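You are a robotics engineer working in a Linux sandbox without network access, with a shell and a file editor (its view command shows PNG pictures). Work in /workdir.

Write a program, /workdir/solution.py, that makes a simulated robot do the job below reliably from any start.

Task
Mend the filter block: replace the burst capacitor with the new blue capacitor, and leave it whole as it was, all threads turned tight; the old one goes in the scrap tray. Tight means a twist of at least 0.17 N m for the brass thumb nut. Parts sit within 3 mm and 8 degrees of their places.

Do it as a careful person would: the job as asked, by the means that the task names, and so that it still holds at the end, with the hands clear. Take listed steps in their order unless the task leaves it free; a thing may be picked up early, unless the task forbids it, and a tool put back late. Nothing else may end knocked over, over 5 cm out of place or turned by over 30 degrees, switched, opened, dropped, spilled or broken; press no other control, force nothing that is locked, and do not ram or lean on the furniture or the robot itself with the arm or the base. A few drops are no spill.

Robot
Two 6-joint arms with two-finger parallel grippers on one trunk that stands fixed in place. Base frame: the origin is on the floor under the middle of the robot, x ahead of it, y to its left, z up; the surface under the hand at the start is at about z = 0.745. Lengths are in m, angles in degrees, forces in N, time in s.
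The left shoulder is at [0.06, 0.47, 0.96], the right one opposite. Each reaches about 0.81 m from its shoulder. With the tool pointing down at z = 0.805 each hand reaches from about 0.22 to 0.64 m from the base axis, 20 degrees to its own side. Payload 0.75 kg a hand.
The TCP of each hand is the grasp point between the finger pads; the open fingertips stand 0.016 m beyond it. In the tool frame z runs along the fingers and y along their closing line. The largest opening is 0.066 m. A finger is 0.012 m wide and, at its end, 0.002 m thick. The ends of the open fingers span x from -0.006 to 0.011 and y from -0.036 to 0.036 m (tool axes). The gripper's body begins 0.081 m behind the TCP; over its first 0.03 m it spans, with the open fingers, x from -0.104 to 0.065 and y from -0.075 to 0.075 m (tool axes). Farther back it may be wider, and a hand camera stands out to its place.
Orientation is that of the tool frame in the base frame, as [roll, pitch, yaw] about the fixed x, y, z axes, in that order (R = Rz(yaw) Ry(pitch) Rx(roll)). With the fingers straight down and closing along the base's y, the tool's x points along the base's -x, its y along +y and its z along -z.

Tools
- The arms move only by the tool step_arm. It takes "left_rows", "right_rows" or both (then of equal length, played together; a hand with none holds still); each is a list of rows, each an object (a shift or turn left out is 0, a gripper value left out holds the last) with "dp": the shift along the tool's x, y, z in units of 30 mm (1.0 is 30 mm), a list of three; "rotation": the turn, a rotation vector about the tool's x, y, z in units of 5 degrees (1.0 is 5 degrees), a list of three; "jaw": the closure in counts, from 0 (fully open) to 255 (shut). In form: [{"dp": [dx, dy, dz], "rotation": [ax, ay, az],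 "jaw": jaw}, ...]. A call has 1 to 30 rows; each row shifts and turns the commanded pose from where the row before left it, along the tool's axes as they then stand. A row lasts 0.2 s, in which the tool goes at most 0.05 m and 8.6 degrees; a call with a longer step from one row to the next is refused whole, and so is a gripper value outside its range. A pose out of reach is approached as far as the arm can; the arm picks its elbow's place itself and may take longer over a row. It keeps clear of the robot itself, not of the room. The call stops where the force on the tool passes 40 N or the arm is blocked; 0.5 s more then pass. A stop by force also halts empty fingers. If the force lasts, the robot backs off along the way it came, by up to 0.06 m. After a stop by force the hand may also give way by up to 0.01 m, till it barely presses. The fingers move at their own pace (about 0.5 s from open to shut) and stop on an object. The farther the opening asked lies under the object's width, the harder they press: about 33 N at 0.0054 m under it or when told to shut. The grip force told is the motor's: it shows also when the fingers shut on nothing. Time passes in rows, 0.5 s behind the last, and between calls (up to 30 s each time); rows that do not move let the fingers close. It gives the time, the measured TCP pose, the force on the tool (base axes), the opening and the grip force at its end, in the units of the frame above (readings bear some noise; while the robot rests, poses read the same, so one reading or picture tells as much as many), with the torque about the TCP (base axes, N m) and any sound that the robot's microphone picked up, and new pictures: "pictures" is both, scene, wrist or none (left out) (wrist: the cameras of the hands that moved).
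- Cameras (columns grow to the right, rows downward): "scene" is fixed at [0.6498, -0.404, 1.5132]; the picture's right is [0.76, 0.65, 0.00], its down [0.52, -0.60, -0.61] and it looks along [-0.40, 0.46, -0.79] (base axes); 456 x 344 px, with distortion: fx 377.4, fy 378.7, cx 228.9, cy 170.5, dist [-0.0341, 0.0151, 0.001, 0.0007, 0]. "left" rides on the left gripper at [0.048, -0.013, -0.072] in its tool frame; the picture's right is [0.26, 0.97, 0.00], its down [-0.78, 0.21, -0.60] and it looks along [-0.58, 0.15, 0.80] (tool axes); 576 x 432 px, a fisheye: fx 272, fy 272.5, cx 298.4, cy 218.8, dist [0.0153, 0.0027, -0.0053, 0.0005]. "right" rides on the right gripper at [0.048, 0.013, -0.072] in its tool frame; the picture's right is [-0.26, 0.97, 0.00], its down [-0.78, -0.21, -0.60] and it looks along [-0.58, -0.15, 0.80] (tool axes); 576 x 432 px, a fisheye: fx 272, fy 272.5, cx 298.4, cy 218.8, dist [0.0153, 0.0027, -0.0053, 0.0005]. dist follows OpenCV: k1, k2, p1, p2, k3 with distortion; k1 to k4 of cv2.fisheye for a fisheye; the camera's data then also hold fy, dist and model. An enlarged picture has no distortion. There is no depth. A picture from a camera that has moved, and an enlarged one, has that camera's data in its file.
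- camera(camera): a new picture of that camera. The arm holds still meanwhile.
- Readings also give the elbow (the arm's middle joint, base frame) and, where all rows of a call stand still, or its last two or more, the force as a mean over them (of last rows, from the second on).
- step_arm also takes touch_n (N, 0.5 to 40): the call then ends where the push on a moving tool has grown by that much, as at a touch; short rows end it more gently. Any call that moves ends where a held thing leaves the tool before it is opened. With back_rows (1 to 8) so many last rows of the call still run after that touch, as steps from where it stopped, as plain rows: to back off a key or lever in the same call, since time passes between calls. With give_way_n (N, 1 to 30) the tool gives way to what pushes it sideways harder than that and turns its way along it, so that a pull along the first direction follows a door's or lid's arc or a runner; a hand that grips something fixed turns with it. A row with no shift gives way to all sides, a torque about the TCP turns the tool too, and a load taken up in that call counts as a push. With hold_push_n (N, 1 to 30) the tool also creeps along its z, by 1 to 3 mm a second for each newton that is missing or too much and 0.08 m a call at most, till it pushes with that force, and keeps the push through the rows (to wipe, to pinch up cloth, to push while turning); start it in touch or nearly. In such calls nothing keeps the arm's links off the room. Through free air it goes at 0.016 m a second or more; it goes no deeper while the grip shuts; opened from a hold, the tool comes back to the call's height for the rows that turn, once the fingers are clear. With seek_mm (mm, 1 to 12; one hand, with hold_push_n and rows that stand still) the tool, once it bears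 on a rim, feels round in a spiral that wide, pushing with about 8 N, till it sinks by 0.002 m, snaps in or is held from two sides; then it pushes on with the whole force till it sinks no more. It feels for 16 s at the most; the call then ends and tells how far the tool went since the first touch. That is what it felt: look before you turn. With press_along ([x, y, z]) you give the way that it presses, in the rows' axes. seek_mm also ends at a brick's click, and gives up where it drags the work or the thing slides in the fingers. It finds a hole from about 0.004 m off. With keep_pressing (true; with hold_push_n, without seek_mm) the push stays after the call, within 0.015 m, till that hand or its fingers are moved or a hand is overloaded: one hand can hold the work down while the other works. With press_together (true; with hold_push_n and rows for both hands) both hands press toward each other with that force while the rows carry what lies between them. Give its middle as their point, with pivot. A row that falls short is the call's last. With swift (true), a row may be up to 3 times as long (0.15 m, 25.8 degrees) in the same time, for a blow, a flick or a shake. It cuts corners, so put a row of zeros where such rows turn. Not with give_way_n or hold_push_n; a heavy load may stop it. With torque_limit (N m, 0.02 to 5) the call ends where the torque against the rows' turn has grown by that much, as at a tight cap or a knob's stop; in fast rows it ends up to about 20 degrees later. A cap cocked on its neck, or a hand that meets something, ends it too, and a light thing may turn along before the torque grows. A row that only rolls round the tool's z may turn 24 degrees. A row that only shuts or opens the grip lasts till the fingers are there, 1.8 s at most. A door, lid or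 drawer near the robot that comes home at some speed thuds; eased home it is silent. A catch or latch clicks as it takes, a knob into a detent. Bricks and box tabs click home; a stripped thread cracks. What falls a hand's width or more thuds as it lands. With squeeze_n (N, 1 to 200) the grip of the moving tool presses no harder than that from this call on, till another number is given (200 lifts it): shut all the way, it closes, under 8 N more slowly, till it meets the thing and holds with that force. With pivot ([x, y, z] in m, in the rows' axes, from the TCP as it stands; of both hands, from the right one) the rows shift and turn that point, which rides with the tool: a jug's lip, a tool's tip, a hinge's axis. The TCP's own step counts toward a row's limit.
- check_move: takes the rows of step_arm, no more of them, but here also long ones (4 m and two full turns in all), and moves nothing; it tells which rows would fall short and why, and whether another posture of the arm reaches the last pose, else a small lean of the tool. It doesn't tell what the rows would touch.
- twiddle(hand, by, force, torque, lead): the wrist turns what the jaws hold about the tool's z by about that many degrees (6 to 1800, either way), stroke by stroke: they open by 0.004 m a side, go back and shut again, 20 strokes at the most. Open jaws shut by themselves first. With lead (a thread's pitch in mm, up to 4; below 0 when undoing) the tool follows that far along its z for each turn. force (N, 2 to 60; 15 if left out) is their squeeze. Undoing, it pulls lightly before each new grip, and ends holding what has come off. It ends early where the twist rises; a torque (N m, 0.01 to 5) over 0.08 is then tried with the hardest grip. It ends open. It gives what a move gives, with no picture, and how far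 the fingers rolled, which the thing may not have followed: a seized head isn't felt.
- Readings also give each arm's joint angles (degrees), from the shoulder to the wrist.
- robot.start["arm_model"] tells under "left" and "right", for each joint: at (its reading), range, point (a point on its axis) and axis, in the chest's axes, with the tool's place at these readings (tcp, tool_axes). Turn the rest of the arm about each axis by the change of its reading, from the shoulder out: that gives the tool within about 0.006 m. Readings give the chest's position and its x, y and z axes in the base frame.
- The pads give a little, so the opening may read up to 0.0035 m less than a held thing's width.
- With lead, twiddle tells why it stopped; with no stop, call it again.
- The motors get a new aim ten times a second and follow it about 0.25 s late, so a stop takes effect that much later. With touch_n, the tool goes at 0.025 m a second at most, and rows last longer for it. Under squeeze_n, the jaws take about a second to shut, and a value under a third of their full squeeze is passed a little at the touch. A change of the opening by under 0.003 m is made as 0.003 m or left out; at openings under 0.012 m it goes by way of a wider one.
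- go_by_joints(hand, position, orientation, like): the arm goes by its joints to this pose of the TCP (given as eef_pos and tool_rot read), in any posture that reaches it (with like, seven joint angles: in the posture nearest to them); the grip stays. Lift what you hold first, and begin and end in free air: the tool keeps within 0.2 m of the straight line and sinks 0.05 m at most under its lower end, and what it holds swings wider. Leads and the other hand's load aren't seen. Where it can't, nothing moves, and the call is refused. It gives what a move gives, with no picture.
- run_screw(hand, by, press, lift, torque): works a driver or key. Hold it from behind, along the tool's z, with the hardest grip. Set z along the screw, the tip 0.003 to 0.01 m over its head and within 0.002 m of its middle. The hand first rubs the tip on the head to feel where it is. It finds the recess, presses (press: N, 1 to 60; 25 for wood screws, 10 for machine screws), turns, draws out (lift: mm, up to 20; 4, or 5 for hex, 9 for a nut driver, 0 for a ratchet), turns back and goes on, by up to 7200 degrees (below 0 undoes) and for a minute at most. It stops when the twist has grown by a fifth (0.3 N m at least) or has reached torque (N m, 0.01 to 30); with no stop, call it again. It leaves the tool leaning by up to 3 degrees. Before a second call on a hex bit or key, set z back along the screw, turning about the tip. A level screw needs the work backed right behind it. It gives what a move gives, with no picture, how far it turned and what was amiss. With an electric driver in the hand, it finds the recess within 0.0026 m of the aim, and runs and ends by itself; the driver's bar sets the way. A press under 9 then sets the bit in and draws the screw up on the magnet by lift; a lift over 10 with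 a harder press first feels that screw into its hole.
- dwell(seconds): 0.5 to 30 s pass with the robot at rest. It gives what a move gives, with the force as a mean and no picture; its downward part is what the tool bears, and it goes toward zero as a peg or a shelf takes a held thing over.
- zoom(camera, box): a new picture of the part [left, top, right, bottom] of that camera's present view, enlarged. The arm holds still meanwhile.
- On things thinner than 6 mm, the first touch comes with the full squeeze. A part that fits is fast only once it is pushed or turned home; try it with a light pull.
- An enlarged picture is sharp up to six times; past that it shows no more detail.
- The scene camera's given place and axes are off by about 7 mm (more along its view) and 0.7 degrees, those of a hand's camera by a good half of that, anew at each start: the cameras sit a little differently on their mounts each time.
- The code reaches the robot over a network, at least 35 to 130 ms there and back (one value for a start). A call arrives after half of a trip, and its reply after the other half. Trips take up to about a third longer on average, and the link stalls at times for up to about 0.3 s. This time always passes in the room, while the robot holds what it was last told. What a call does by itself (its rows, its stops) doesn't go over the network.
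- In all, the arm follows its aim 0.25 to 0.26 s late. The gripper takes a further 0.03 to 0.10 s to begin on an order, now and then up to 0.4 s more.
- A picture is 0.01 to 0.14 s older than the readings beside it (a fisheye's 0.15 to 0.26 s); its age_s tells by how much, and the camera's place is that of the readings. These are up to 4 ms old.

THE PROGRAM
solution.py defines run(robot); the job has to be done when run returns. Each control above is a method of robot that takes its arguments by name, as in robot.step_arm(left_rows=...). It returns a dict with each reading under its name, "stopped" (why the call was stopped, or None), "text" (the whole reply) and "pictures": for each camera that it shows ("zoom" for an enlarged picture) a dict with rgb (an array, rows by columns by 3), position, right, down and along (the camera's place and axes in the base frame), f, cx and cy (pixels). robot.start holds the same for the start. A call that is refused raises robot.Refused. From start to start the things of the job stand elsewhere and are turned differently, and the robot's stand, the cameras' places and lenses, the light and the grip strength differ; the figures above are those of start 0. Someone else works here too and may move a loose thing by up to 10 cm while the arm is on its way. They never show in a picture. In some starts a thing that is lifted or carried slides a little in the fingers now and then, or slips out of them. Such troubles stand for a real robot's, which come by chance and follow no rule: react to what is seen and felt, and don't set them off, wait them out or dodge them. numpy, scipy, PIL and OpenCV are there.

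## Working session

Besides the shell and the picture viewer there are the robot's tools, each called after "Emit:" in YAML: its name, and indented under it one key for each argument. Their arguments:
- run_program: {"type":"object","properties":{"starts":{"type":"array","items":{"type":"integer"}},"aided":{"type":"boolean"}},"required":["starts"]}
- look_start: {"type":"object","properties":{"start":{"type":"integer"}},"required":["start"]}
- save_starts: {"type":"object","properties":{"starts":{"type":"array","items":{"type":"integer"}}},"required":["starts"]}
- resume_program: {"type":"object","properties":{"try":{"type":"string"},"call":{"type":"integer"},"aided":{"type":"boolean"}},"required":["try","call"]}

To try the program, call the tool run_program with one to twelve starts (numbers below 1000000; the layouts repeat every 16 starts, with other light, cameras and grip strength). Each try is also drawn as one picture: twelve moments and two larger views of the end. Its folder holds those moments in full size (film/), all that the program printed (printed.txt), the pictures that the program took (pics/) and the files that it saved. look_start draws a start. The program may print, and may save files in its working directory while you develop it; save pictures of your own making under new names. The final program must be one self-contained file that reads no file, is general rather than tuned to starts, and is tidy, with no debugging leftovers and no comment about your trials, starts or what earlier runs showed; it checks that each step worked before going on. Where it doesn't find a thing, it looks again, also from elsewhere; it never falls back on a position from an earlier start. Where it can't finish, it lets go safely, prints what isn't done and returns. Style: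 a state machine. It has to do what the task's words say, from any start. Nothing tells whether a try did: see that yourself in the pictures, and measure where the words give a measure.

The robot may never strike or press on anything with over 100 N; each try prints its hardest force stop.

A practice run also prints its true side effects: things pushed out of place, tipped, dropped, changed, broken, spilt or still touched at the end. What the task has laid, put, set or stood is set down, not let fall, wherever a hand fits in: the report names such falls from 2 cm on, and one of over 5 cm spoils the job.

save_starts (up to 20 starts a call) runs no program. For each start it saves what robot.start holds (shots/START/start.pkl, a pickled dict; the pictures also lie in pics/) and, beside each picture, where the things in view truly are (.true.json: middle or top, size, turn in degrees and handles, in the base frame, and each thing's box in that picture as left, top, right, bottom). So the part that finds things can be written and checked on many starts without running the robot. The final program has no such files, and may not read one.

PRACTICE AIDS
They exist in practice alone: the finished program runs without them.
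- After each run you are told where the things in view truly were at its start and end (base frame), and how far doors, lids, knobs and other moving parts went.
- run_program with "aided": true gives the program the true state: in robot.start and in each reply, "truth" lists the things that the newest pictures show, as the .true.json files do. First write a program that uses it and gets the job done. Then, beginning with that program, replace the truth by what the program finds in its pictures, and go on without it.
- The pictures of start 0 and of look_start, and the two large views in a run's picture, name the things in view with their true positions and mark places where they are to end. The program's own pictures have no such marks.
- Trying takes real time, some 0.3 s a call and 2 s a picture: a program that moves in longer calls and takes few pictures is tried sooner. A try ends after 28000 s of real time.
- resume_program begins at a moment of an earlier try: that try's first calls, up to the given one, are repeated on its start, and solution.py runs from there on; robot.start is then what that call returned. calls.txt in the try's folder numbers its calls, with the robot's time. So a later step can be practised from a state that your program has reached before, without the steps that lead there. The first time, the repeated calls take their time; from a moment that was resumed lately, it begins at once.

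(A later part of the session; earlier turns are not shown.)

```bash
cd /workdir; cat src/10_geometry.py src/40_arm.py
```

```text
"""Replace the burst capacitor of the filter block and close the block again.

Lengths are in mm and angles in degrees, and places are counted from the middle of the closed
cover's top, with x toward the choke.  The motor readings are too coarse for the job, so every fine
move is steered by fitting edge models of the parts to the pictures of the hand cameras.
"""
import itertools
import math
from collections import Counter
from contextlib import suppress

import cv2
import numpy as np
from scipy.ndimage import gaussian_filter1d, map_coordinates
from scipy.spatial.transform import Rotation

inv = np.linalg.inv
norm = np.linalg.norm
SAME = np.eye(4)
X, Y, UP = np.eye(3)


class Trouble(Exception):
    """A step did not work."""


# ---------------------------------------------------------------- rigid poses and solids

def pose(turn=None, place=(0, 0, 0)):
    m = np.eye(4)
    m[:3, 3] = place
    if turn is not None:
        m[:3, :3] = turn
    return m


def shift(x=0.0, y=0.0, z=0.0):
    return pose(place=(x, y, z))


def rot(vector):
    return Rotation.from_rotvec(vector, degrees=True).as_matrix()


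def rotvec(matrix):
    return Rotation.from_matrix(matrix[:3, :3]).as_rotvec(degrees=True)


def spin(angle, axis=UP):
    return pose(rot(angle * axis))


def apply(m, points):
    return np.asarray(points, float) @ m[:3, :3].T + m[:3, 3]


def difference(target, now):
    """The shift and the turn, in the outer frame's axes, that lead from one pose to another."""
    return np.r_[target[:3, 3] - now[:3, 3], rotvec(target[:3, :3] @ now[:3, :3].T)]


def displaced(m, six):
    return pose(rot(six[3:]) @ m[:3, :3], m[:3, 3] + six[:3])


def distance(a, b):
    """How far apart two poses are, as seen from above."""
    return norm(a[:2, 3] - b[:2, 3])


def from_axes(axes, place):
    u, _, v = np.linalg.svd(np.array(axes, float).T)
    return pose(u @ v, place)


def heading(m):
    return math.degrees(math.atan2(m[1, 0], m[0, 0]))


def lean(m):
    """How far the z axis of a pose is from plumb."""
    return math.degrees(math.acos(min(abs(m[2, 2]), 1.0)))


def wrap(angle, period=360.0):
    return (angle + period / 2) % period - period / 2


def downward(place, yaw=0.0):
    """A tool pose with the fingers down; at yaw 0 they close along y and the camera is at -x."""
    return pose(rot(yaw * UP) @ np.diag([-1.0, 1.0, -1.0]), place)


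class Solid:
    """A box between two corners, with its edges rounded."""

    def __init__(self, low, high, rounding=0.0, frame=SAME):
        self.low, self.high = np.array(low, float), np.array(high, float)
        self.rounding, self.frame, self.inward = rounding, frame, inv(frame)

    def moved(self, m):
        return Solid(self.low, self.high, self.rounding, m @ self.frame)

    def corners(self):
        return apply(self.frame, list(itertools.product(*zip(self.low, self.high))))

    def clearance(self, points):
        p = apply(self.inward, points)
        out = np.maximum(self.low - p, p - self.high) + self.rounding
        return norm(np.maximum(out, 0), axis=-1) + np.minimum(out.max(-1), 0) - self.rounding

    def top_at(self, place):
        """The height of its top, if it lies under or over this place."""
        top = apply(self.frame, (self.low + self.high) / 2)[2] + (self.high[2] - self.low[2]) / 2
        return top if self.clearance([*place[:2], top - self.rounding - 0.5]) < 0 else -math.inf

    def hides(self, points, eye):
        """Which of the points cannot be seen from the eye."""
        p = apply(self.inward, points)
        ray = apply(self.inward, eye) - p
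        ray = np.where(abs(ray) < 1e-6, 1e-6, ray)
        a, b = (self.low + self.rounding / 4 - p) / ray, (self.high - self.rounding / 4 - p) / ray
        enter, leave = np.minimum(a, b).max(1), np.maximum(a, b).min(1)
        return (leave > np.maximum(enter, 1.5 / norm(ray, axis=1))) & (enter < 1)


# ---------------------------------------------------------------- the arms

FRICTION = np.array([0.25, 0.72, 0.28, 0.05, 0.13, 0.15])   # how far each joint trails its aim
EASY_SPAN, MAX_SPAN = 588.0, 597.0                          # from the shoulder to the wrist
TRUNK = 235.0                                               # the wrist keeps so far from the robot's axis
LIGHT_GRIP, FULL_GRIP = 15, 200                             # N
MAX_ROLL, MAX_LEAN = 160.0, 42.0                            # of the last joint, and of the tool from plumb


def closure(gap):
    return int(round(255 * (1 - gap / OPEN)))


class Link:
    """The robot, with its newest readings."""

    def __init__(self, robot):
        self.robot, self.start, self.readings = robot, robot.start, robot.start
        self.origin = shift(z=BLOCK_HEIGHT)
        self.heard = ''

    def call(self, name, **arguments):
        try:
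            reply = getattr(self.robot, name)(**arguments)
        except self.robot.Refused as refusal:
            raise Trouble(f'{name} was refused: {refusal}') from None
        if 'left_eef_pos' in reply:
            self.readings = reply
        self.heard += str(reply.get('heard', ''))
        return reply


class Arm:
    """One arm.  Its poses are true ones: the readings, put right by what the camera last saw."""

    def __init__(self, link, name):
        self.link, self.name = link, name
        self.side = 1 if name == 'left' else -1
        model = link.start['arm_model'][name]
        chest = inv(link.origin) @ shift(*1000 * np.array(link.start['chest position']))
        self.chest, self.used = chest[:3, 3], [0, 1, 3, 4, 5, 6]
        self.zero = np.array(model['at'])[self.used]
        self.axes = np.array(model['axis'])[self.used] @ chest[:3, :3].T
        self.axes /= norm(self.axes, axis=1)[:, None]
        self.points = apply(chest, 1000 * np.array(model['point'])[self.used])
        self.tool_at_zero = chest @ from_axes(model['tool_axes'], 1000 * np.array(model['tcp']))
        self.wrist = apply(inv(self.tool_at_zero), self.points[4])
        self.roll_sense = np.sign(self.axes[5] @ self.tool_at_zero[:3, 2])
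        self.lens = Picture(link.start['pictures'][name], link.origin)
        self.told_mount = inv(self.read_pose(link.start)) @ self.lens.camera
        self.mount, self.mounts = self.told_mount, [camera_mount(self.lens, self.gap, self.told_mount)]
        self.home = inv(link.origin) @ downward((290, self.side * 390, BLOCK_HEIGHT + 150))
        self.calibrated, self.sightings = False, []
        self.error = np.zeros(6)
        self.lead = np.zeros(6)

    # readings

    def reading(self, key):
        return np.array(self.link.readings[f'{self.name}_{key}'])

    def read_pose(self, readings):
        turn = Rotation.from_euler('xyz', readings[f'{self.name}_tool_rot'], degrees=True).as_matrix()
        return inv(self.link.origin) @ pose(turn, 1000 * np.array(readings[f'{self.name}_eef_pos']))

    @property
    def pose(self):
        return displaced(self.read_pose(self.link.readings), self.error)

    @property
    def joints(self):
        return self.reading('joint angles')[self.used]

    @property
    def gap(self):
        return 1000 * float(self.reading('finger_gap'))

    @property
    def twist(self):
        """The torque that resists a clockwise turn of the tool, with the wrist's own friction."""
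        along = (self.link.origin @ self.read_pose(self.link.readings))[:3, 2]
        return -float(self.reading('wrist_torque') @ along)

    # kinematics

    def forward(self, joints):
        """The tool's pose at these joint angles, and how it changes with each of them."""
        m, axes, points = np.eye(4), [], []
        for axis, point, angle in zip(self.axes, self.points, joints - self.zero):
            axes.append(m[:3, :3] @ axis)
            points.append(apply(m, point))
            turn = rot(axis * angle)
            m = m @ pose(turn, point - turn @ point)
        m = m @ self.tool_at_zero
        return m, np.c_[np.radians(np.cross(axes, m[:3, 3] - np.array(points))), axes].T

    def inverse(self, target, joints):
        for _ in range(25):
            now, slope = self.forward(joints)
            miss = difference(target, now)
            if norm(miss) < 0.01:
                return joints
            step = np.linalg.solve(slope, miss)
            joints = joints + step / max(1.0, abs(step).max() / 15)
        raise Trouble(f'the {self.name} hand cannot reach its goal')

    def span(self, target):
        return norm(apply(displaced(target, -self.error), self.wrist) - self.points[1])

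    def wrist_joints(self, target):
        """The angles of the last two joints at a pose: the wrist's bend and its roll."""
        outward = apply(target, self.wrist) - self.points[1]
        upper, fore, span = norm(self.points[2] - self.points[1]), norm(self.points[4] - self.points[2]), norm(outward)
        dip = math.degrees(math.acos(min((fore ** 2 + span ** 2 - upper ** 2) / (2 * fore * span), 1)))
        side = np.cross(UP, outward)
        x, y, z = rot(dip * side / norm(side)) @ outward @ target[:3, :3] / span
        return math.degrees(math.acos(z)), self.roll_sense * math.degrees(math.atan2(y, -x))

    def eased(self, target, span=EASY_SPAN):
        """The pose, leant toward the shoulder as far as the arm needs to reach it."""
        axis = np.cross(UP, self.points[1] - target[:3, 3])
        for angle in np.arange(0, 45, 0.5):
            leant = pose(rot(angle * axis / norm(axis)) @ target[:3, :3], target[:3, 3])
            if self.span(leant) <= span:
                return leant
        raise Trouble(f'the {self.name} hand cannot reach its goal')

    # moves

    def step(self, rows, **options):
        """Play rows; gives the reason if they were stopped."""
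        for first in range(0, len(rows), 30):
            stopped = self.link.call('step_arm', **{f'{self.name}_rows': rows[first:first + 30]}, **options)['stopped']
            if stopped:
                self.lead = np.zeros(6)
                return stopped
        return None

    def play(self, path, jaw=None, rest=0, **options):
        """Go through these joint angles, a row each, with each aim led by the joint's friction."""
        start = before = self.joints
        lead, rows = self.lead, []
        aim = self.forward(before + lead)[0]
        for joints in path:
            moves = abs(joints - before) > 0.02
            lead = np.where(moves, np.sign(joints - before) * FRICTION, lead)
            before, new_aim = np.where(moves, joints, before), self.forward(joints + lead)[0]
            step = inv(aim) @ new_aim
            rows.append({'dp': list(step[:3, 3] / 30), 'rotation': list(rotvec(step) / 5)})
            aim = new_aim
        rows += [{'dp': [0, 0, 0]} for _ in range(rest)]
        if jaw is not None:
            rows[0]['jaw'] = closure(jaw)
        stopped = self.step(rows, **options)
        if stopped:
            return stopped
        moved = self.joints - start
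        plain = (abs(moved) > 0.15) & (len(path) <= 2)
        self.lead = np.where(plain, np.sign(moved) * FRICTION, lead)
        return None

    def path(self, target, step):
        """Joint angles along the straight way to a pose."""
        joints = self.joints
        start = self.forward(joints)[0]
        way = difference(displaced(target, -self.error), self.read_pose(self.link.readings))
        end = rot(way[3:]) @ start[:3, :3]
        axis = np.cross(start[:3, 2], end[:, 2])
        tilt = axis * math.degrees(math.atan2(norm(axis), start[:3, 2] @ end[:, 2])) / (norm(axis) + 1e-12)
        wound = self.roll_sense * (self.wrist_joints(target)[1] - joints[5])
        roll = wound + wrap(heading(start[:3, :3].T @ rot(-tilt) @ end) - wound)
        count = math.ceil(max(norm(way[:3]) / step, (abs(roll) + norm(tilt)) / 7.0, 1e-6))
        path = []
        for part in np.arange(1, count + 1) / count:
            turn = rot(part * tilt) @ start[:3, :3] @ rot(part * roll * UP)
            joints = self.inverse(pose(turn, start[:3, 3] + part * way[:3]), joints)
            path.append(joints)
        return path

    def move(self, target, step=30.0, **options):
        """Go straight to a pose; gives the reason if the move was stopped."""
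        return self.play(self.path(target, step), **options)

    def go(self, target, step=30.0, **options):
        """Go straight to a pose through free air."""
        stopped = self.move(target, step, **options)
        if stopped:
            raise Trouble(f'the {self.name} hand was stopped: {stopped}')

    def settle(self, target, within, height=2.5, tries=5):
        """Creep up on a pose.  The big joints move in jerks, so the wrist does as much as it can."""
        weights = 1 / np.array([within, within, height, 1.6 * within, 1.6 * within, 1.1 * within])
        for _ in range(tries):
            miss = difference(target, self.pose) * weights
            if max(norm(miss[:2]), abs(miss[2]), norm(miss[3:5]), abs(miss[5])) < 1:
                return
            joints = self.joints
            slope = self.forward(joints)[1] * weights[:, None]
            options = []
            for big in ((), (0,), (2,), (1,), (0, 2), (0, 1), (1, 2), (0, 1, 2)):
                free, step = [*big, 3, 4, 5], np.zeros(6)
                step[free] = 0.9 * np.linalg.lstsq(slope[:, free], miss, rcond=None)[0]
                take_up = abs(np.sign(step) * FRICTION - self.lead) * abs(np.sign(step)) * norm(slope[:3], axis=0)
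                options.append((norm(slope @ step - miss) ** 2 + norm(0.08 * take_up) ** 2 + 0.4 * len(big), step))
            step = min(options, key=lambda option: option[0])[1]
            if abs(step).max() > 3:
                self.go(target, 8, rest=1)
            else:
                self.play([joints + step / 2, joints + step], rest=1)

    def sink(self, depth, step=2.0, **options):
        """Go straight down from where the hand is."""
        return self.move(shift(z=-depth) @ self.pose, step, **options)

    def rise(self, height, step=10.0, **options):
        return self.move(self.eased(shift(z=height) @ self.pose, MAX_SPAN), step, **options)

    def press(self, force, seek=None):
        """Push down with a force, feeling round for a hole if seek is given, and go slack again."""
        options = {} if seek is None else {'seek_mm': seek}
        self.step([{'dp': [0, 0, 0]}] * (2 if seek else 10), hold_push_n=force, press_along=list(-self.pose[2, :3]),
                  **options)
        self.lead = np.zeros(6)
        self.slacken(-1)

    def slacken(self, sense):
        """End a pull (sense 1) or a push by a touch stop, which puts the aim back to where the hand is."""
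        self.move(shift(z=8 * sense) @ self.pose, 1, touch_n=0.5)

    def roll(self, angle, rise=0.0, step=23.5, **options):
        """Turn the tool about its own axis, clockwise from behind, while it moves up by rise."""
        count = max(1, math.ceil(abs(angle) / step))
        rows = [{'dp': [0, 0, -rise / 30 / count], 'rotation': [0, 0, angle / count / 5]} for _ in range(count)]
        return self.step(rows, **options)

    def roll_left(self, sense):
        """The roll that takes the last joint to the end of its travel, clockwise for sense 1."""
        return sense * MAX_ROLL - self.roll_sense * self.joints[5]

    def grip(self, gap, force=None):
        options = {} if force is None else {'squeeze_n': force}
        self.step([{'jaw': closure(gap)}], **options)
        return self.gap

    # pictures

    def picture(self, around=None):
        """A picture from the hand's camera, enlarged to these points if they are given."""
        if around is None:
            data = self.link.call('camera', camera=self.name)['pictures'][self.name]
        else:
            at = self.lens.project(apply(inv(self.pose @ self.mount), around))
            size = np.array(self.lens.rgb.shape[1::-1])
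            half = np.clip(np.ptp(at, axis=0).max() / 2 + 10, 48, 170)
            middle = ((at.min(0) + at.max(0)) / 2).clip(half, size - half)
            box = [int(v) for v in (*(middle - half), *(middle + half))]
            data = self.link.call('zoom', camera=self.name, box=box)['pictures']['zoom']
        picture = Picture(data, self.link.origin)
        picture.read_tool = picture.camera @ inv(self.told_mount)
        picture.arm, picture.gap = self, self.gap
        self.place_camera(picture)
        return picture

    def place_camera(self, picture):
        picture.tool = displaced(picture.read_tool, self.error)
        picture.camera = picture.tool @ self.mount

    def calibrate(self):
        """Find from the open fingertips how the camera sits on the hand.  Two pictures have to agree."""
        picture = self.picture(apply(self.pose, finger_edges(self.gap).points))
        mount = camera_mount(picture, self.gap, self.told_mount)
        if mount is not None:
            self.calibrated = any(other is not None and norm((mount - other)[:3, 3]) < 1.5 for other in self.mounts)
            self.mount = mount
            self.mounts.append(mount)

    def correct(self, picture, block):
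        """Put the readings right, given where the block was seen."""
        self.error = difference(inv(block) @ picture.tool, picture.read_tool)
        self.place_camera(picture)
        self.sightings.insert(0, (picture.tool, picture.spread, self.error))

    def recall(self, target):
        """The readings' error changes with the posture: take up the one that was best seen near a pose."""
        def doubt(sighting):
            return norm(difference(target, sighting[0]) * [1, 1, 1, 0.6, 0.6, 0.6]) + 50 * sighting[1]
        if self.sightings:
            self.error = min(self.sightings, key=doubt)[2]
```

```bash
cd /workdir; cat src/50_bench.py
```

```text
# ---------------------------------------------------------------- finding and handling parts

SAFE_Z = 52.0                   # the TCP travels at this height, or higher with the cover
AREA = (-200, 170, -380, 380)   # where loose parts are looked for
VIEWS = [downward((x, y, 130)) for x in (-30, 70) for y in (0, -115, 115, -230, 230)]


class Bench:
    """What is known of the things on the board, and the ways of handling them."""

    def __init__(self, robot):
        self.link = Link(robot)
        self.arms = [Arm(self.link, 'left'), Arm(self.link, 'right')]
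        self.nuts = [Nut('left nut', shift(y=STUD_Y)), Nut('right nut', shift(y=-STUD_Y))]
        self.cover = Cover('cover', SAME)
        self.fitted = [Capacitor('capacitor', None, shift(0, y, SLOT_Z)) for y in SLOTS]
        self.new = Capacitor('new capacitor', 'blue')
        self.tray = Tray('scrap tray')
        self.parts = [*self.nuts, self.cover, *self.fitted, self.new, self.tray]
        self.bad_spots = []

    def solids(self, but=None):
        return [solid.moved(part.place) for part in self.parts if part is not but and part.pose is not None
                for solid in part.solids]

    def load(self, arm):
        return next((part for part in self.parts if part.arm is arm), None)

    # seeing

    def landmarks(self):
        """The model of the block, with the capacitors that are known to be in its clips."""
        solids, cover = self.solids() + STUDS, self.cover.pose if self.cover.seated else None
        fitted = [(part.pose, self.model(part, part.pose)) for part in (*self.fitted, self.new)
                  if part.seated and part.colour == 'blue' and cover is None]

        def edges(eye):
            found = block_edges(eye, solids, cover)
            for at, model in fitted:
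                more = model(apply(inv(at), eye))
                found = found + more[(abs(more.points[:, 0]) < 13) | (more.points[:, 2] > 6)].moved(at)
            return found
        return edges

    def model(self, part, at):
        """The edges of a part at about this pose, less those behind other parts."""
        solids = [solid.moved(inv(at)) for solid in self.solids(part)]
        return lambda eye: part.edges(eye).unhidden(eye, solids)

    def look(self, arm, needed=False):
        """Take a picture and, if the block is in it, put the arm's readings right by it."""
        picture, known = arm.picture(), bool(arm.sightings)
        for slack in [(4, 4, 3, 0.6, 0.6, 1)] * known + [(15, 15, 10, 4, 4, 4)] * (needed or not known):
            fit = search(picture, self.landmarks(), SAME, slack, 2.5 * slack[0], pivot=picture.tool[:3, 3])
            picture.spread = fit.spread[:3].max() if fit.share > 0.6 else math.inf
            if picture.spread < 4:
                arm.correct(picture, fit.pose)
                return picture
        if needed:
            raise Trouble(f'the {arm.name} camera cannot make out the block')
        return picture

    def resting(self, part, at):
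        """The level pose in which a part would lie at this place."""
        solids = [*GROUND, *FIXTURES, *([CLIPS, *self.solids(part)] if part.small else [])]
        height = max(solid.top_at(at[:3, 3]) for solid in solids if solid not in STUDS)
        return shift(*at[:2, 3], height + part.rest) @ spin(heading(at))

    def lose(self, part):
        """Note that a part has to be looked for, near its last place."""
        part.lay(self.resting(part, part.place))
        part.lost = True

    def mark_known(self, part, picture):
        """Mark the known things in a picture that have a colour of this part."""
        others = [other.showy() for other in self.parts if other is not part and not other.lost
                  and {patch[0] for patch in other.patches} & {patch[0] for patch in part.patches}]
        picture.paint('known', [CHOKE.corners(), *others], 1)

    def places(self, part, picture):
        """Level poses in which a part may be lying, the likeliest first."""
        if part.pose is not None:
            yield self.resting(part, part.pose)
        self.mark_known(part, picture)
        spots = [(score - (0 if part.pose is None else distance(at, part.pose) / 1000), at @ shift(z=-part.patch_z))
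                 for surface in (BOARD_Z, PLATE_Z, TABLE_Z, 0.0, -20.0)
                 for score, at in likely_poses(picture, part.patches, AREA, surface + part.rest + part.patch_z, part.yaws)
                 if score > 0.1]
        for _, at in sorted(spots, key=lambda spot: -spot[0]):
            if abs(self.resting(part, at)[2, 3] - at[2, 3]) < 7:
                yield from (at @ spin(twist) for twist in part.twists)

    def recognise(self, part, picture):
        """Note where a part that lies about is, if it is in the picture that was just taken."""
        best, found, tried = 0.58, None, []
        for at in self.places(part, picture):
            fit = search(picture, self.model(part, at), at, (6, 6, min(1 + picture.spread, 4), *part.play), 8)
            if fit.share > best:
                best, found = fit.share, fit.pose
            if distance(at, picture.tool) < 150 and all(distance(at, other) > 15 for other in tried):
                tried.append(at)
            if best > 0.78 or part.tumbled:
                break
        if best <= 0.78 and part.tumbles and (found is None or part.lost or part.tumbled):
            if any(self.examine(part, picture.arm, at) for at in tried[:4]):
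                return True
        if found is not None:
            part.lay(found)
        return found is not None

    def examine(self, part, arm, at):
        """Look closely for a part that may have tumbled near this level pose."""
        picture = arm.picture(apply(at, circle(part.middle, part.size + 22, None).points))
        picture.reduce(max(1, round(picture.focal[0] / norm(picture.camera[:3, 3] - at[:3, 3]) / 2.6)))
        self.mark_known(part, picture)
        best, found = 0.5, None
        for tumble in [inv(at) @ part.pose, *part.tumbles] if part.tumbled else part.tumbles:
            model = self.model(part, at @ tumble)
            fit = search(picture, lambda eye: model(apply(inv(tumble), eye)).moved(tumble), at, (10, 10, 10, *part.sway), 18,
                         pivot=apply(tumble, part.middle))
            seen = fit.pose @ tumble
            mistaken = part in self.nuts and colours(picture, 'known', apply(seen, [part.middle]))[0] > 0
            if fit.share > best and part.looks_right(picture, seen) and not mistaken:
                best, found = fit.share, seen
            if best > 0.8:
                break
        if found is not None:
            part.lay(found)
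            part.tumbled = lean(found) > 6 or abs(self.resting(part, found)[2, 3] - found[2, 3]) > 4
        return found is not None

    def nearest(self, tool):
        return min(self.arms, key=lambda arm: arm.span(tool))

    def survey(self, view):
        """A picture by the hand that is nearest to a pose, from there."""
        arm = self.nearest(view)
        self.travel(arm, arm.eased(view), OPEN if self.load(arm) is None else None)
        return self.look(arm)

    def find(self, part):
        """Look for a part from one place after another, the likeliest first; gives the picture with it."""
        near = SAME if part.pose is None else part.pose
        for view in sorted(VIEWS, key=lambda view: distance(view @ shift(-10), near)):
            if self.nearest(view).span(view) < EASY_SPAN + 80:
                picture = self.survey(view)
                if self.recognise(part, picture):
                    return picture
        raise Trouble(f'the {part.name} is nowhere to be seen')

    def regard(self, part):
        """See how a part sits in the fingers."""
        arm, held = part.arm, part.held
        self.check_grip(part)
        edges = part.edges(apply(inv(held), arm.mount[:3, 3]))
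        picture = arm.picture(apply(part.place, edges.points[norm(edges.points, axis=1) < 45] * 1.2))
        fit = search(picture, lambda eye: part.edges(apply(inv(held), eye)).moved(held), picture.tool,
                     (4, 0.7, 3, 1, 5, 1), 6, 0.65, pivot=part.pinch[1], reaches=(30, 18, 10, 6, 6))
        if fit.share > 0.42:
            part.held = inv(picture.tool) @ fit.pose @ held
        return fit.share > 0.42

    # choosing

    def obstacles(self, part):
        return [*FIXTURES, *self.solids(part), *self.bad_spots]

    def strain(self, arm, tool, part, solids):
        """How awkward a tool pose is; infinite if it cannot be had."""
        if tool[2, 2] > -math.cos(math.radians(MAX_LEAN)) or norm((apply(tool, arm.wrist) - arm.chest)[:2]) < TRUNK:
            return math.inf
        span, (bend, roll) = max(arm.span(tool), arm.span(shift(z=part.lift) @ tool)), np.abs(arm.wrist_joints(tool))
        if span > MAX_SPAN or roll > MAX_ROLL or not 25 < bend < 115:
            return math.inf
        finger = FINGER_POINTS + [0, part.opening / 2, 0]
        points = apply(tool, np.vstack([finger, finger * [1, -1, 1], BODY_POINTS]))
        fingers, body = np.split(np.min([solid.clearance(points) for solid in (*GROUND, *solids)], axis=0), [2 * len(finger)])
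        room = min(fingers.min(), body.min() - 8, CLUTTER.clearance(points[2 * len(finger):]).min() - 8,
                   BODY.moved(tool).clearance([(0, y, STUD_TOP) for y in (-STUD_Y, STUD_Y)]).min() - 8)
        return lean(tool) / 4 + max(0.0, span - 580) / 4 + roll / 100 + max(0.0, 4 - room) ** 3

    def best_goal(self, arm, part, held, goals):
        """The least strain with which a part, held so, gets to one of the goals, and that goal."""
        solids, best = self.obstacles(part), (math.inf, None)
        for goal in sorted(goals, key=lambda goal: lean(goal @ inv(held))):
            tool = goal @ inv(held)
            if lean(tool) / 4 >= best[0]:
                break
            best = min(best, (self.strain(arm, tool, part, solids), goal), key=lambda pair: pair[0])
        return best

    def plan(self, part, goals):
        """The arm and the tool pose with which to take a part to one of the goals, with its pose in
        the tool; None if no arm can."""
        solids, grips = self.obstacles(part), part.grips()
        off_middle = [norm(apply(grip, part.pinch[1]) - part.pinch[0]) for grip in grips]
        options = [(self.strain(arm, at @ grip, part, solids) + off_middle[k] / 2, arm, at, k)
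                   for arm in self.arms for at in part.alike(part.pose) for k, grip in enumerate(grips)]
        least, best, onward = 60.0, None, {}
        for strain, arm, at, k in sorted(options, key=lambda option: option[0]):
            if strain >= least:
                break
            if (arm, k) not in onward:
                onward[arm, k] = self.best_goal(arm, part, inv(grips[k]), goals)[0]
            if strain + onward[arm, k] < least:
                least, best = strain + onward[arm, k], (arm, at @ grips[k], inv(grips[k]))
        return best

    def free_spots(self, part, arms, kept=()):
        """Goals at the best free place on the board that these arms can reach."""
        solids, body = [*self.obstacles(part), *kept], part.solids[0]
        foot = np.vstack([*level_grid(-1, 1, -1, 1, 0, 0.25)]) * body.high + body.low[2] * UP + 4 * UP
        places = np.vstack([*level_grid(*BOARD, BOARD_Z + part.rest, 5)])
        costs = norm(places[:, :2] - part.place[:2, 3], axis=1) / 40
        for arm in arms:
            spans = norm(places + (0, 0, 215) - arm.points[1] - arm.error[:3], axis=1)
            costs = costs + np.maximum(spans - 565, 0) / 3
        options = []
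        for yaw in (0, 90, -90):
            points = places[:, None] + apply(spin(yaw), foot)
            room = np.min([solid.clearance(points).min(1) for solid in solids], axis=0)
            margin = np.minimum(points[..., :2] - BOARD[::2], BOARD[1::2] - points[..., :2]).min((1, 2))
            total = costs + np.maximum(4 - 4 * room / part.elbow_room, 0) ** 2 + (np.maximum(12 - margin, 0) / 7) ** 2 + abs(yaw) / 90
            total[(room < 8) | (margin < part.margin)] = math.inf
            options.append((total.min(), shift(*places[total.argmin()]) @ spin(yaw)))
        cost, spot = min(options, key=lambda option: option[0])
        return part.ways_down(spot) if cost < 45 else []

    # moving

    def travel(self, arm, target, jaw=None):
        """Take a hand to a pose, over everything on the board and with the other hand out of the way."""
        for other in self.arms:
            if other is not arm and distance(other.pose, other.home) > 40:
                self.cross(other, other.home)
        self.cross(arm, target, jaw)

    def cross(self, arm, target, jaw=None):
        load = self.load(arm)
        height, step = SAFE_Z + 12 * (load is self.cover), 30.0 if load is None else 18.0
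        arm.recall(target)
        way = difference(target, arm.pose)
        if norm(way[:2]) > 12 or norm(way[3:]) > 15:
            for end in (arm.pose, target):
                if end[2, 3] < height - 5:
                    arm.go(arm.eased(shift(z=height - end[2, 3]) @ end), step)
        arm.go(arm.eased(target, MAX_SPAN), step, jaw=jaw, rest=2)
        if load is not None:
            self.check_grip(load)

    def check_grip(self, part):
        if part.arm.gap < part.width - 6:
            self.lose(part)
            raise Trouble(f'the {part.name} is not in the fingers')

    def pick(self, part, goals):
        """Take hold of a part and lift it, so that it can go to one of the goals; False if no arm can."""
        for _ in range(5):
            if part.lost:
                self.find(part)
            plan = self.plan(part, goals)
            if plan is None:
                return False
            arm, tool, held = plan
            tool = self.close_in(arm, part, inv(part.pose) @ tool)
            if tool is not None:
                break
        else:
            raise Trouble(f'the {part.name} does not stay in sight')
        self.enclose(arm, part, tool, 20)
        off = (inv(arm.pose) @ tool)[:3, 3]
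        self.take(arm, part, FULL_GRIP)
        part.arm, part.held = arm, shift(off[0], 0, off[2]) @ held
        self.lift(part)
        return True

    def close_in(self, arm, part, grip):
        """Bring the open fingers just over a part.  Gives the tool pose for the grip, or None if the
        part is not quite where it was thought."""
        expected = part.pose
        for height in (48, 24):
            self.travel(arm, arm.eased(part.pose @ grip @ shift(z=-height), MAX_SPAN), part.opening)
            picture = self.look(arm, part.seated)
            if not part.seated and not self.recognise(part, picture):
                self.lose(part)
                return None
            miss = difference(part.pose, expected)
            if norm(miss[:3]) > 9 or norm(miss[3:]) > 10:
                return None
        return part.pose @ grip

    def enclose(self, arm, part, tool, height):
        """Bring the open fingers round a part, from this height along their own direction."""
        arm.settle(tool @ shift(z=-height), 1.1, 4.0, 3)
        for _ in range(3):
            if (inv(arm.pose) @ tool)[2, 3] < 1.5:
                break
            arm.move(tool, 3, touch_n=8, rest=1)
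        if (inv(arm.pose) @ tool)[2, 3] > 4:
            if not part.seated:
                self.bad_spots += [Solid((0, y - 2, TIP), (8, y + 2, TIP + 8), frame=arm.pose) for y in (-arm.gap / 2, arm.gap / 2)]
            raise Trouble(f'the fingers met something beside the {part.name}')
        arm.settle(tool, 1.6, 2.2, 4)

    def take(self, arm, part, force):
        if not part.width - 3 < arm.grip(0, force) < part.width + 4:
            if part in self.nuts or not part.seated:
                self.lose(part)
            raise Trouble(f'the fingers did not close on the {part.name}')

    def lift(self, part):
        arm, start = part.arm, part.arm.pose[2, 3]
        for _ in range(3):
            left = start + part.lift - arm.pose[2, 3]
            if left < 3 or arm.rise(left + 4, 2.5):
                break
        if arm.pose[2, 3] < start + part.lift / 2:
            arm.slacken(1)
            part.arm = None
            raise Trouble(f'the {part.name} does not come away')
        part.seated = False
        self.check_grip(part)

    def hold(self, part, goals):
        """Get a part into a hand that can take it to one of the goals; gives the best of them."""
        for _ in range(5):
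            if part.arm is not None or self.pick(part, goals):
                goal = self.best_goal(part.arm, part, part.held, goals)[1]
                if goal is not None:
                    return goal
            if not any(self.lay_down(part, arms) for arms in (self.arms, self.arms[:1], self.arms[1:])):
                break
        self.bad_spots.clear()
        if part.arm is None and not part.seated:
            self.lose(part)
        raise Trouble(f'neither hand can take the {part.name} where it has to go')

    def lay_down(self, part, arms):
        """Lay a part on a free place that these arms can reach; False if that cannot be done."""
        spots = self.free_spots(part, arms)
        if part.arm is None and not self.pick(part, spots):
            return False
        goal = self.best_goal(part.arm, part, part.held, spots)[1]
        if goal is not None:
            self.set_down(part, goal)
        return goal is not None

    def release(self, part):
        arm = part.arm
        arm.grip(part.opening)
        part.lay(part.place)
        arm.go(arm.eased(arm.pose @ shift(z=-24), MAX_SPAN), 6)

    def set_down(self, part, goal):
        arm = part.arm
        self.travel(arm, arm.eased(shift(z=26) @ goal @ inv(part.held), MAX_SPAN))
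        self.look(arm)
        self.regard(part)
        tool = arm.eased(goal @ inv(part.held), MAX_SPAN)
        arm.settle(arm.eased(shift(z=14) @ tool, MAX_SPAN), 3.0, 6.0, 2)
        for force in (4, 7):
            stopped = arm.sink(arm.pose[2, 3] - tool[2, 3] + 20, touch_n=force)
            self.check_grip(part)
            if stopped and arm.pose[2, 3] - tool[2, 3] < 7 + lean(tool) / 6:
                self.release(part)
                return part.come_to_rest(self.resting(part, part.pose))
        self.bad_spots += [solid.moved(goal) for solid in part.solids]
        raise Trouble(f'the {part.name} did not come to rest where it should')

    def line_up(self, part, goal, height, within):
        """Bring a held part to this height over its goal."""
        arm, above = part.arm, shift(z=height) @ goal
        self.travel(arm, arm.eased(shift(z=8) @ above @ inv(part.held), MAX_SPAN))
        for _ in range(3):
            self.look(arm)
            if not self.regard(part):
                raise Trouble(f'the {part.name} cannot be made out in the fingers')
            miss = difference(above, part.place)
            if norm(miss[:2]) < 1.3 * within and abs(miss[2]) < 3 and norm(miss[3:]) < 2:
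                return
            arm.settle(above @ inv(part.held), within)

    def insert(self, part, goals, height, catch, seek):
        """Lower a part from this height over one of the goals till it is past what it may catch on,
        catch above the goal, feeling for the way where it does.  Gives that goal."""
        goal = self.hold(part, goals)
        arm = part.arm
        for _ in range(3):
            self.line_up(part, goal, height, 0.8)
            arm.sink(height + 16, 1.5, touch_n=4)
            for width in (None, seek):
                if part.place[2, 3] - goal[2, 3] > catch:
                    arm.press(5, width)
            self.check_grip(part)
            if self.regard(part) and part.place[2, 3] - goal[2, 3] <= catch:
                return goal
            arm.rise(goal[2, 3] + height + 4 - part.place[2, 3], 4)
        raise Trouble(f'the {part.name} does not go into its place')
```

```bash
cd /workdir; cat src/60_job.py
```

```text
# ---------------------------------------------------------------- the job

STROKE = 2 * MAX_ROLL
TIGHT, TIGHT_ENOUGH = 0.26, 0.21    # N m, over the 0.17 that is asked for; the second if the grip slips
TRIES = 8                           # for each state and part


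class Job(Bench):
    """The states of the job.  Each gives the next one, and may be entered again after trouble."""

    def __init__(self, robot):
        super().__init__(robot)
        self.part = None                    # the one that is being worked on
        self.old = self.slot = self.interrupted = None
        self.scrapped = False

    def run(self):
        state, troubles = self.find_the_block, Counter()
        while state is not None:
            try:
                state = state()
            except (Trouble, ValueError) as trouble:
                print(f'{state.__name__}: {trouble}')
                troubles[state, self.part] += 1
                self.interrupted = self.interrupted if state == self.recover else state
                state = self.recover if troubles[state, self.part] < TRIES else self.give_up

    # getting one's bearings

    def find_the_block(self):
        for picture in self.first_pictures():
            block = find_block(picture)
            if block is not None:
                self.link.origin = self.link.origin @ shift(*block[:2, 3]) @ spin(heading(block))
                self.arms = [Arm(self.link, arm.name) for arm in self.arms]
                return self.get_ready
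        raise Trouble('the filter block is nowhere to be seen')

    def first_pictures(self):
        yield Picture(self.link.start['pictures']['scene'], self.link.origin)
        for arm in self.arms:
            self.cross(arm, arm.home)
        yield Picture(self.link.call('camera', camera='scene')['pictures']['scene'], self.link.origin)
        for arm, x in itertools.product(self.arms, (330, 430)):
            self.travel(arm, arm.eased(downward((x, arm.side * 90, 190))))
            yield arm.picture()

    def get_ready(self):
        """Set both hand cameras right, and see that the new capacitor and the tray are there."""
        for arm, part in zip(self.arms, (self.new, self.tray)):
            for x, y, z in ((-30, 170, 110), (-10, 130, 90), (-60, 210, 130)):
                self.travel(arm, arm.eased(downward((x, arm.side * y, z))), OPEN)
                if not arm.calibrated:
                    arm.calibrate()
                picture = self.look(arm)
                if arm.calibrated and arm.sightings:
                    break
            else:
                raise Trouble(f'the {arm.name} camera cannot be set right')
            self.recognise(part, picture)
        for part in (self.tray, self.new):
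            if part.lost:
                self.find(part)
        self.part = self.nuts[0]
        return self.undo_nut

    # working a nut on its stud

    def nut_grip(self, arm, nut, yaw):
        return arm.eased(nut.home @ shift(z=nut.height) @ spin(yaw) @ nut.grips()[0], MAX_SPAN)

    def reach_round(self, nut, sense):
        """Set the open fingers round the nut, wound back for a stroke in this sense; gives the arm."""
        arm = self.nearest(nut.home @ nut.grips()[0])
        for height in (30, 16):
            self.travel(arm, arm.eased(shift(z=height) @ self.nut_grip(arm, nut, 0), MAX_SPAN), nut.opening)
            self.look(arm, True)
        arm.roll(arm.roll_left(-sense))
        self.enclose(arm, nut, self.nut_grip(arm, nut, heading(arm.pose) - 180), 14)
        return arm

    def regrip(self, arm, nut, sense, force):
        """Take a fresh hold of the nut, with the wrist wound back for a stroke in this sense."""
        if arm.gap < nut.opening - 5:
            arm.grip(nut.opening)
            arm.settle(self.nut_grip(arm, nut, heading(arm.pose) - 180), 2.0, 2.5, 2)
            if arm.roll(arm.roll_left(-sense), torque_limit=0.3):
                raise Trouble(f'the fingers met something beside the {nut.name}')
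            arm.settle(self.nut_grip(arm, nut, heading(arm.pose) - 180), 1.3, 2.5, 2)
        self.take(arm, nut, force)

    def comes_off(self, arm, nut):
        """Pull lightly at the gripped nut, and keep it in the hand if its thread does not hold it."""
        start = arm.pose[2, 3]
        for force in (6, 9):
            arm.rise(start + nut.lift - arm.pose[2, 3], 2, touch_n=force)
            if arm.pose[2, 3] > start + 8:
                nut.arm, nut.held, nut.seated, nut.cocked = arm, inv(nut.grips()[0]), False, False
                return True
        return False

    # opening the block

    def undo_nut(self):
        """The nut resists again at the end of its thread, so the strokes near there are slow."""
        nut = self.part
        arm = self.reach_round(nut, -1)
        for _ in range(12):
            self.regrip(arm, nut, -1, FULL_GRIP)
            start, rise = arm.joints[5], min(THREAD - nut.height, PITCH * STROKE / 360)
            last = (nut.turns + STROKE / 360) * PITCH > THREAD
            stopped = arm.roll(-STROKE, rise, 8 if last else 23.5, torque_limit=0.8 if nut.tight or nut.cocked else 0.15)
            nut.turns, nut.tight = nut.turns + abs(arm.joints[5] - start) / 360, False
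            if (stopped or last) and self.comes_off(arm, nut):
                return self.seat_nut if self.new.seated else self.put_aside
        raise Trouble(f'the {nut.name} does not come off')

    def put_aside(self):
        """Lay a nut or the cover on the board; the nuts keep off the places that suit the cover."""
        part = self.part
        if part is self.cover and part.seated:
            self.find(self.new)     # it may have been moved to where the cover is to go
        kept = [solid.moved(spot) for arm in self.arms if part is not self.cover
                for spot in self.free_spots(self.cover, [arm]) for solid in self.cover.solids]
        spots = [spot for arm in ([part.arm] if part.arm else self.arms) for spot in self.free_spots(part, [arm], kept)]
        self.set_down(part, self.hold(part, spots))
        self.part = next((part for part in (*self.nuts, self.cover) if part.seated), None)
        if self.part is None:
            return self.inspect
        return self.put_aside if self.part is self.cover else self.undo_nut

    def inspect(self):
        """Tell the burst capacitor from the sound ones, and which way the red ends point."""
        for x, z in ((15, 55), (30, 70), (0, 80)):
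            picture = self.survey(downward((x, 0, z)))
            blues = [np.nanmedian(colours(picture, 'blue', level_grid(-12, 12, y - 6, y + 6, SLOT_Z + 10, 1)))
                     for y in SLOTS]
            reds = [[np.nanmedian(colours(picture, 'red', level_grid(x - 1, x + 1, y - 6, y + 6, SLOT_Z + 10, 1)))
                     for x in (-18, 18)] for y in SLOTS]
            order = np.argsort(blues)
            forward = [reds[k][1] - reds[k][0] for k in order[1:]]
            if picture.spread < 2 and blues[order[1]] - blues[order[0]] > 0.2 and forward[0] * forward[1] > 0.04:
                for part in self.fitted:
                    part.colour, part.pose = 'blue', part.home @ spin(180 * (forward[0] < 0))
                self.part = self.old = self.fitted[order[0]]
                self.old.name, self.old.colour, self.slot = 'burst capacitor', 'yellow', self.old.pose
                return self.scrap_old
        raise Trouble('no burst capacitor can be made out')

    # the exchange

    def tray_goals(self):
        return [self.tray.pose @ shift(x, y, 11 + 19 * math.sin(math.radians(abs(tilt)))) @ spin(yaw) @ spin(tilt, Y)
                for tilt in range(-30, 31, 10) for yaw in range(0, 360, 30)
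                for x, y in ((0, 0), (-13, -23), (-13, 23), (13, -23), (13, 23))]

    def tray_view(self):
        return downward(self.tray.pose[:3, 3] + (-10, 0, 150))

    def scrap_old(self):
        old, tray = self.old, self.tray
        for _ in range(3):
            self.hold(old, self.tray_goals())
            arm, expected = old.arm, tray.pose
            self.travel(arm, arm.eased(self.tray_view(), MAX_SPAN))
            if not self.recognise(tray, self.look(arm)):
                self.find(tray)
            elif distance(tray.pose, expected) < 15:
                break
        self.set_down(old, self.hold(old, self.tray_goals()))
        return self.check_tray

    def check_tray(self):
        old, tray = self.old, self.tray
        picture = self.survey(self.tray_view())
        if not self.recognise(tray, picture):
            picture = self.find(tray)
        yellow = colours(picture, 'yellow', apply(tray.pose, level_grid(-38, 38, -48, 48, 11, 2)))
        if (yellow > np.nanmedian(yellow) + 0.08).sum() < 60:
            self.find(old)
            if (abs(apply(inv(tray.pose), old.pose[:3, 3])) > (45, 55, 20)).any():
                raise Trouble(f'the {old.name} is not in the {tray.name}')
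        self.scrapped, self.part = True, self.new
        return self.seat_new

    def seat_new(self):
        new = self.new
        self.link.heard = ''
        goal = self.insert(new, new.alike(self.slot), 21, 11, 3)
        for force in (15, 24):
            if 'snap' not in self.link.heard:
                high = new.place[2, 3] - goal[2, 3]
                if high > 5:
                    new.arm.settle(shift(z=high) @ goal @ inv(new.held), 1.2, tries=3)
                new.arm.press(force)
        if not (self.regard(new) or 'snap' in self.link.heard) or new.place[2, 3] > goal[2, 3] + 3.5:
            raise Trouble(f'the {new.name} does not snap into its clips')
        self.release(new)
        new.seat(self.slot)
        self.part = self.cover
        return self.seat_cover

    # closing the block

    def seat_cover(self):
        cover = self.cover
        self.insert(cover, [cover.home], 24, 3, 5)
        cover.arm.press(4)
        self.release(cover)
        pictures = (self.survey(downward((x, 0, z))) for x, z in ((0, 80), (-25, 100), (20, 65)))
        if not any(picture.spread < 2 and self.recognise(cover, picture) for picture in pictures):
            self.lose(cover)
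        if cover.lost or max(distance(cover.pose, cover.home), cover.pose[2, 3]) > 3:
            raise Trouble(f'the {cover.name} does not sit on the block')
        cover.seat(shift(*cover.pose[:2, 3]) @ spin(heading(cover.pose)))
        self.part = self.nuts[0]
        return self.seat_nut

    def seat_nut(self):
        nut = self.part
        self.insert(nut, nut.alike(nut.home @ shift(z=THREAD)), 13, 3.2, 3)
        if nut.place[2, 3] < THREAD - 1.5:      # the right way up, it stops at the start of its thread
            nut.held = nut.held @ nut.OVER
            raise Trouble(f'the {nut.name} is upside down')
        self.release(nut)
        nut.seat(nut.home)
        nut.turns = THREAD / PITCH
        return self.tighten_nut

    def turn_nut(self):
        """Stand a nut that is upside down on its rim, on the open side of the board; from there it is toppled."""
        nut = self.part
        self.set_down(nut, self.hold(nut, self.free_spots(nut, self.arms[:1])))
        self.set_down(nut, self.hold(nut, nut.tilted(self.resting(nut, nut.pose), 103)))
        return self.seat_nut

    def tighten_nut(self):
        """Run the nut down with a light grip that slips when it bears, then turn it tight with a hard one."""
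        nut = self.part
        arm = self.reach_round(nut, 1)
        while True:
            self.regrip(arm, nut, 1, LIGHT_GRIP)
            start, drop = arm.joints[5], min(nut.height, PITCH * STROKE / 360)
            bears = arm.roll(STROKE, -drop, torque_limit=0.1)
            nut.turns -= abs(arm.joints[5] - start) / 360
            if bears or nut.turns < -1.5:
                self.regrip(arm, nut, 1, FULL_GRIP)
                if arm.roll(90, 0, 3, torque_limit=TIGHT if nut.turns > -2.5 else TIGHT_ENOUGH):
                    break
                nut.turns -= 90 / 360
                if nut.turns < -4.5:
                    nut.turns = THREAD / PITCH if self.comes_off(arm, nut) else 0.0
                    raise Trouble(f'the {nut.name} does not get tight')
        if nut.turns > 1.5:
            nut.cocked = True
            raise Trouble(f'the {nut.name} binds before it is down')
        nut.tight = True
        arm.grip(nut.opening)
        arm.rise(30)
        self.part = next((nut for nut in self.nuts if not nut.tight), None)
        return self.finish if self.part is None else self.seat_nut

    # trouble and the end

    def back_off(self):
        """Note what has left the fingers, and get the hands up into free air."""
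        self.link.call('dwell', seconds=1.0)
        for arm in self.arms:
            if self.load(arm) is not None:
                with suppress(Trouble):
                    self.check_grip(self.load(arm))
            if arm.pose[2, 3] < SAFE_Z - 5:
                if self.load(arm) is None and arm.gap > 8:
                    arm.grip(min(arm.gap + 10, OPEN))
                arm.rise(SAFE_Z - arm.pose[2, 3], 5)

    def recover(self):
        """Take the job up again where things now stand."""
        self.back_off()
        part, closing = self.part, self.new.seated
        if part in self.nuts and part.lost:
            self.find(part)
        if part in self.nuts and part.upside_down:
            return self.turn_nut
        if self.interrupted in (self.seat_new, self.seat_cover, self.seat_nut) and part.arm is not None:
            self.lay_down(part, [part.arm])     # a fresh grip may serve better
        if part in self.nuts:
            if part.arm is None and distance(part.pose, part.home) < 4:
                part.seat(part.home)
                return self.tighten_nut if closing and not part.cocked else self.undo_nut
            return self.seat_nut if closing else self.put_aside
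        if part is not None and part is self.old:
            return self.check_tray if part.lost else self.scrap_old
        return self.interrupted

    def give_up(self):
        """Lay down what is in the hands, and tell what is left to do."""
        with suppress(Trouble, ValueError):
            self.back_off()
        for part in self.parts:
            with suppress(Trouble, ValueError):
                if part.arm is not None:
                    self.lay_down(part, [part.arm])
            with suppress(Trouble, ValueError):
                if part.arm is not None:
                    part.arm.sink(part.place[2, 3] - TABLE_Z + 10, touch_n=7)
                    self.release(part)
        for done, task in ((self.scrapped, 'the burst capacitor is not in the scrap tray'),
                           (self.new.seated, 'the new capacitor is not in its clips'),
                           (self.cover.seated, 'the cover is not on the block'),
                           *((nut.tight, f'the {nut.name} is not tight') for nut in self.nuts)):
            if not done:
                print(f'Not done: {task}')
        return self.finish

    def finish(self):
        for arm in self.arms:
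            with suppress(Trouble, ValueError):
                self.cross(arm, arm.home)


def run(robot):
    Job(robot).run()
```

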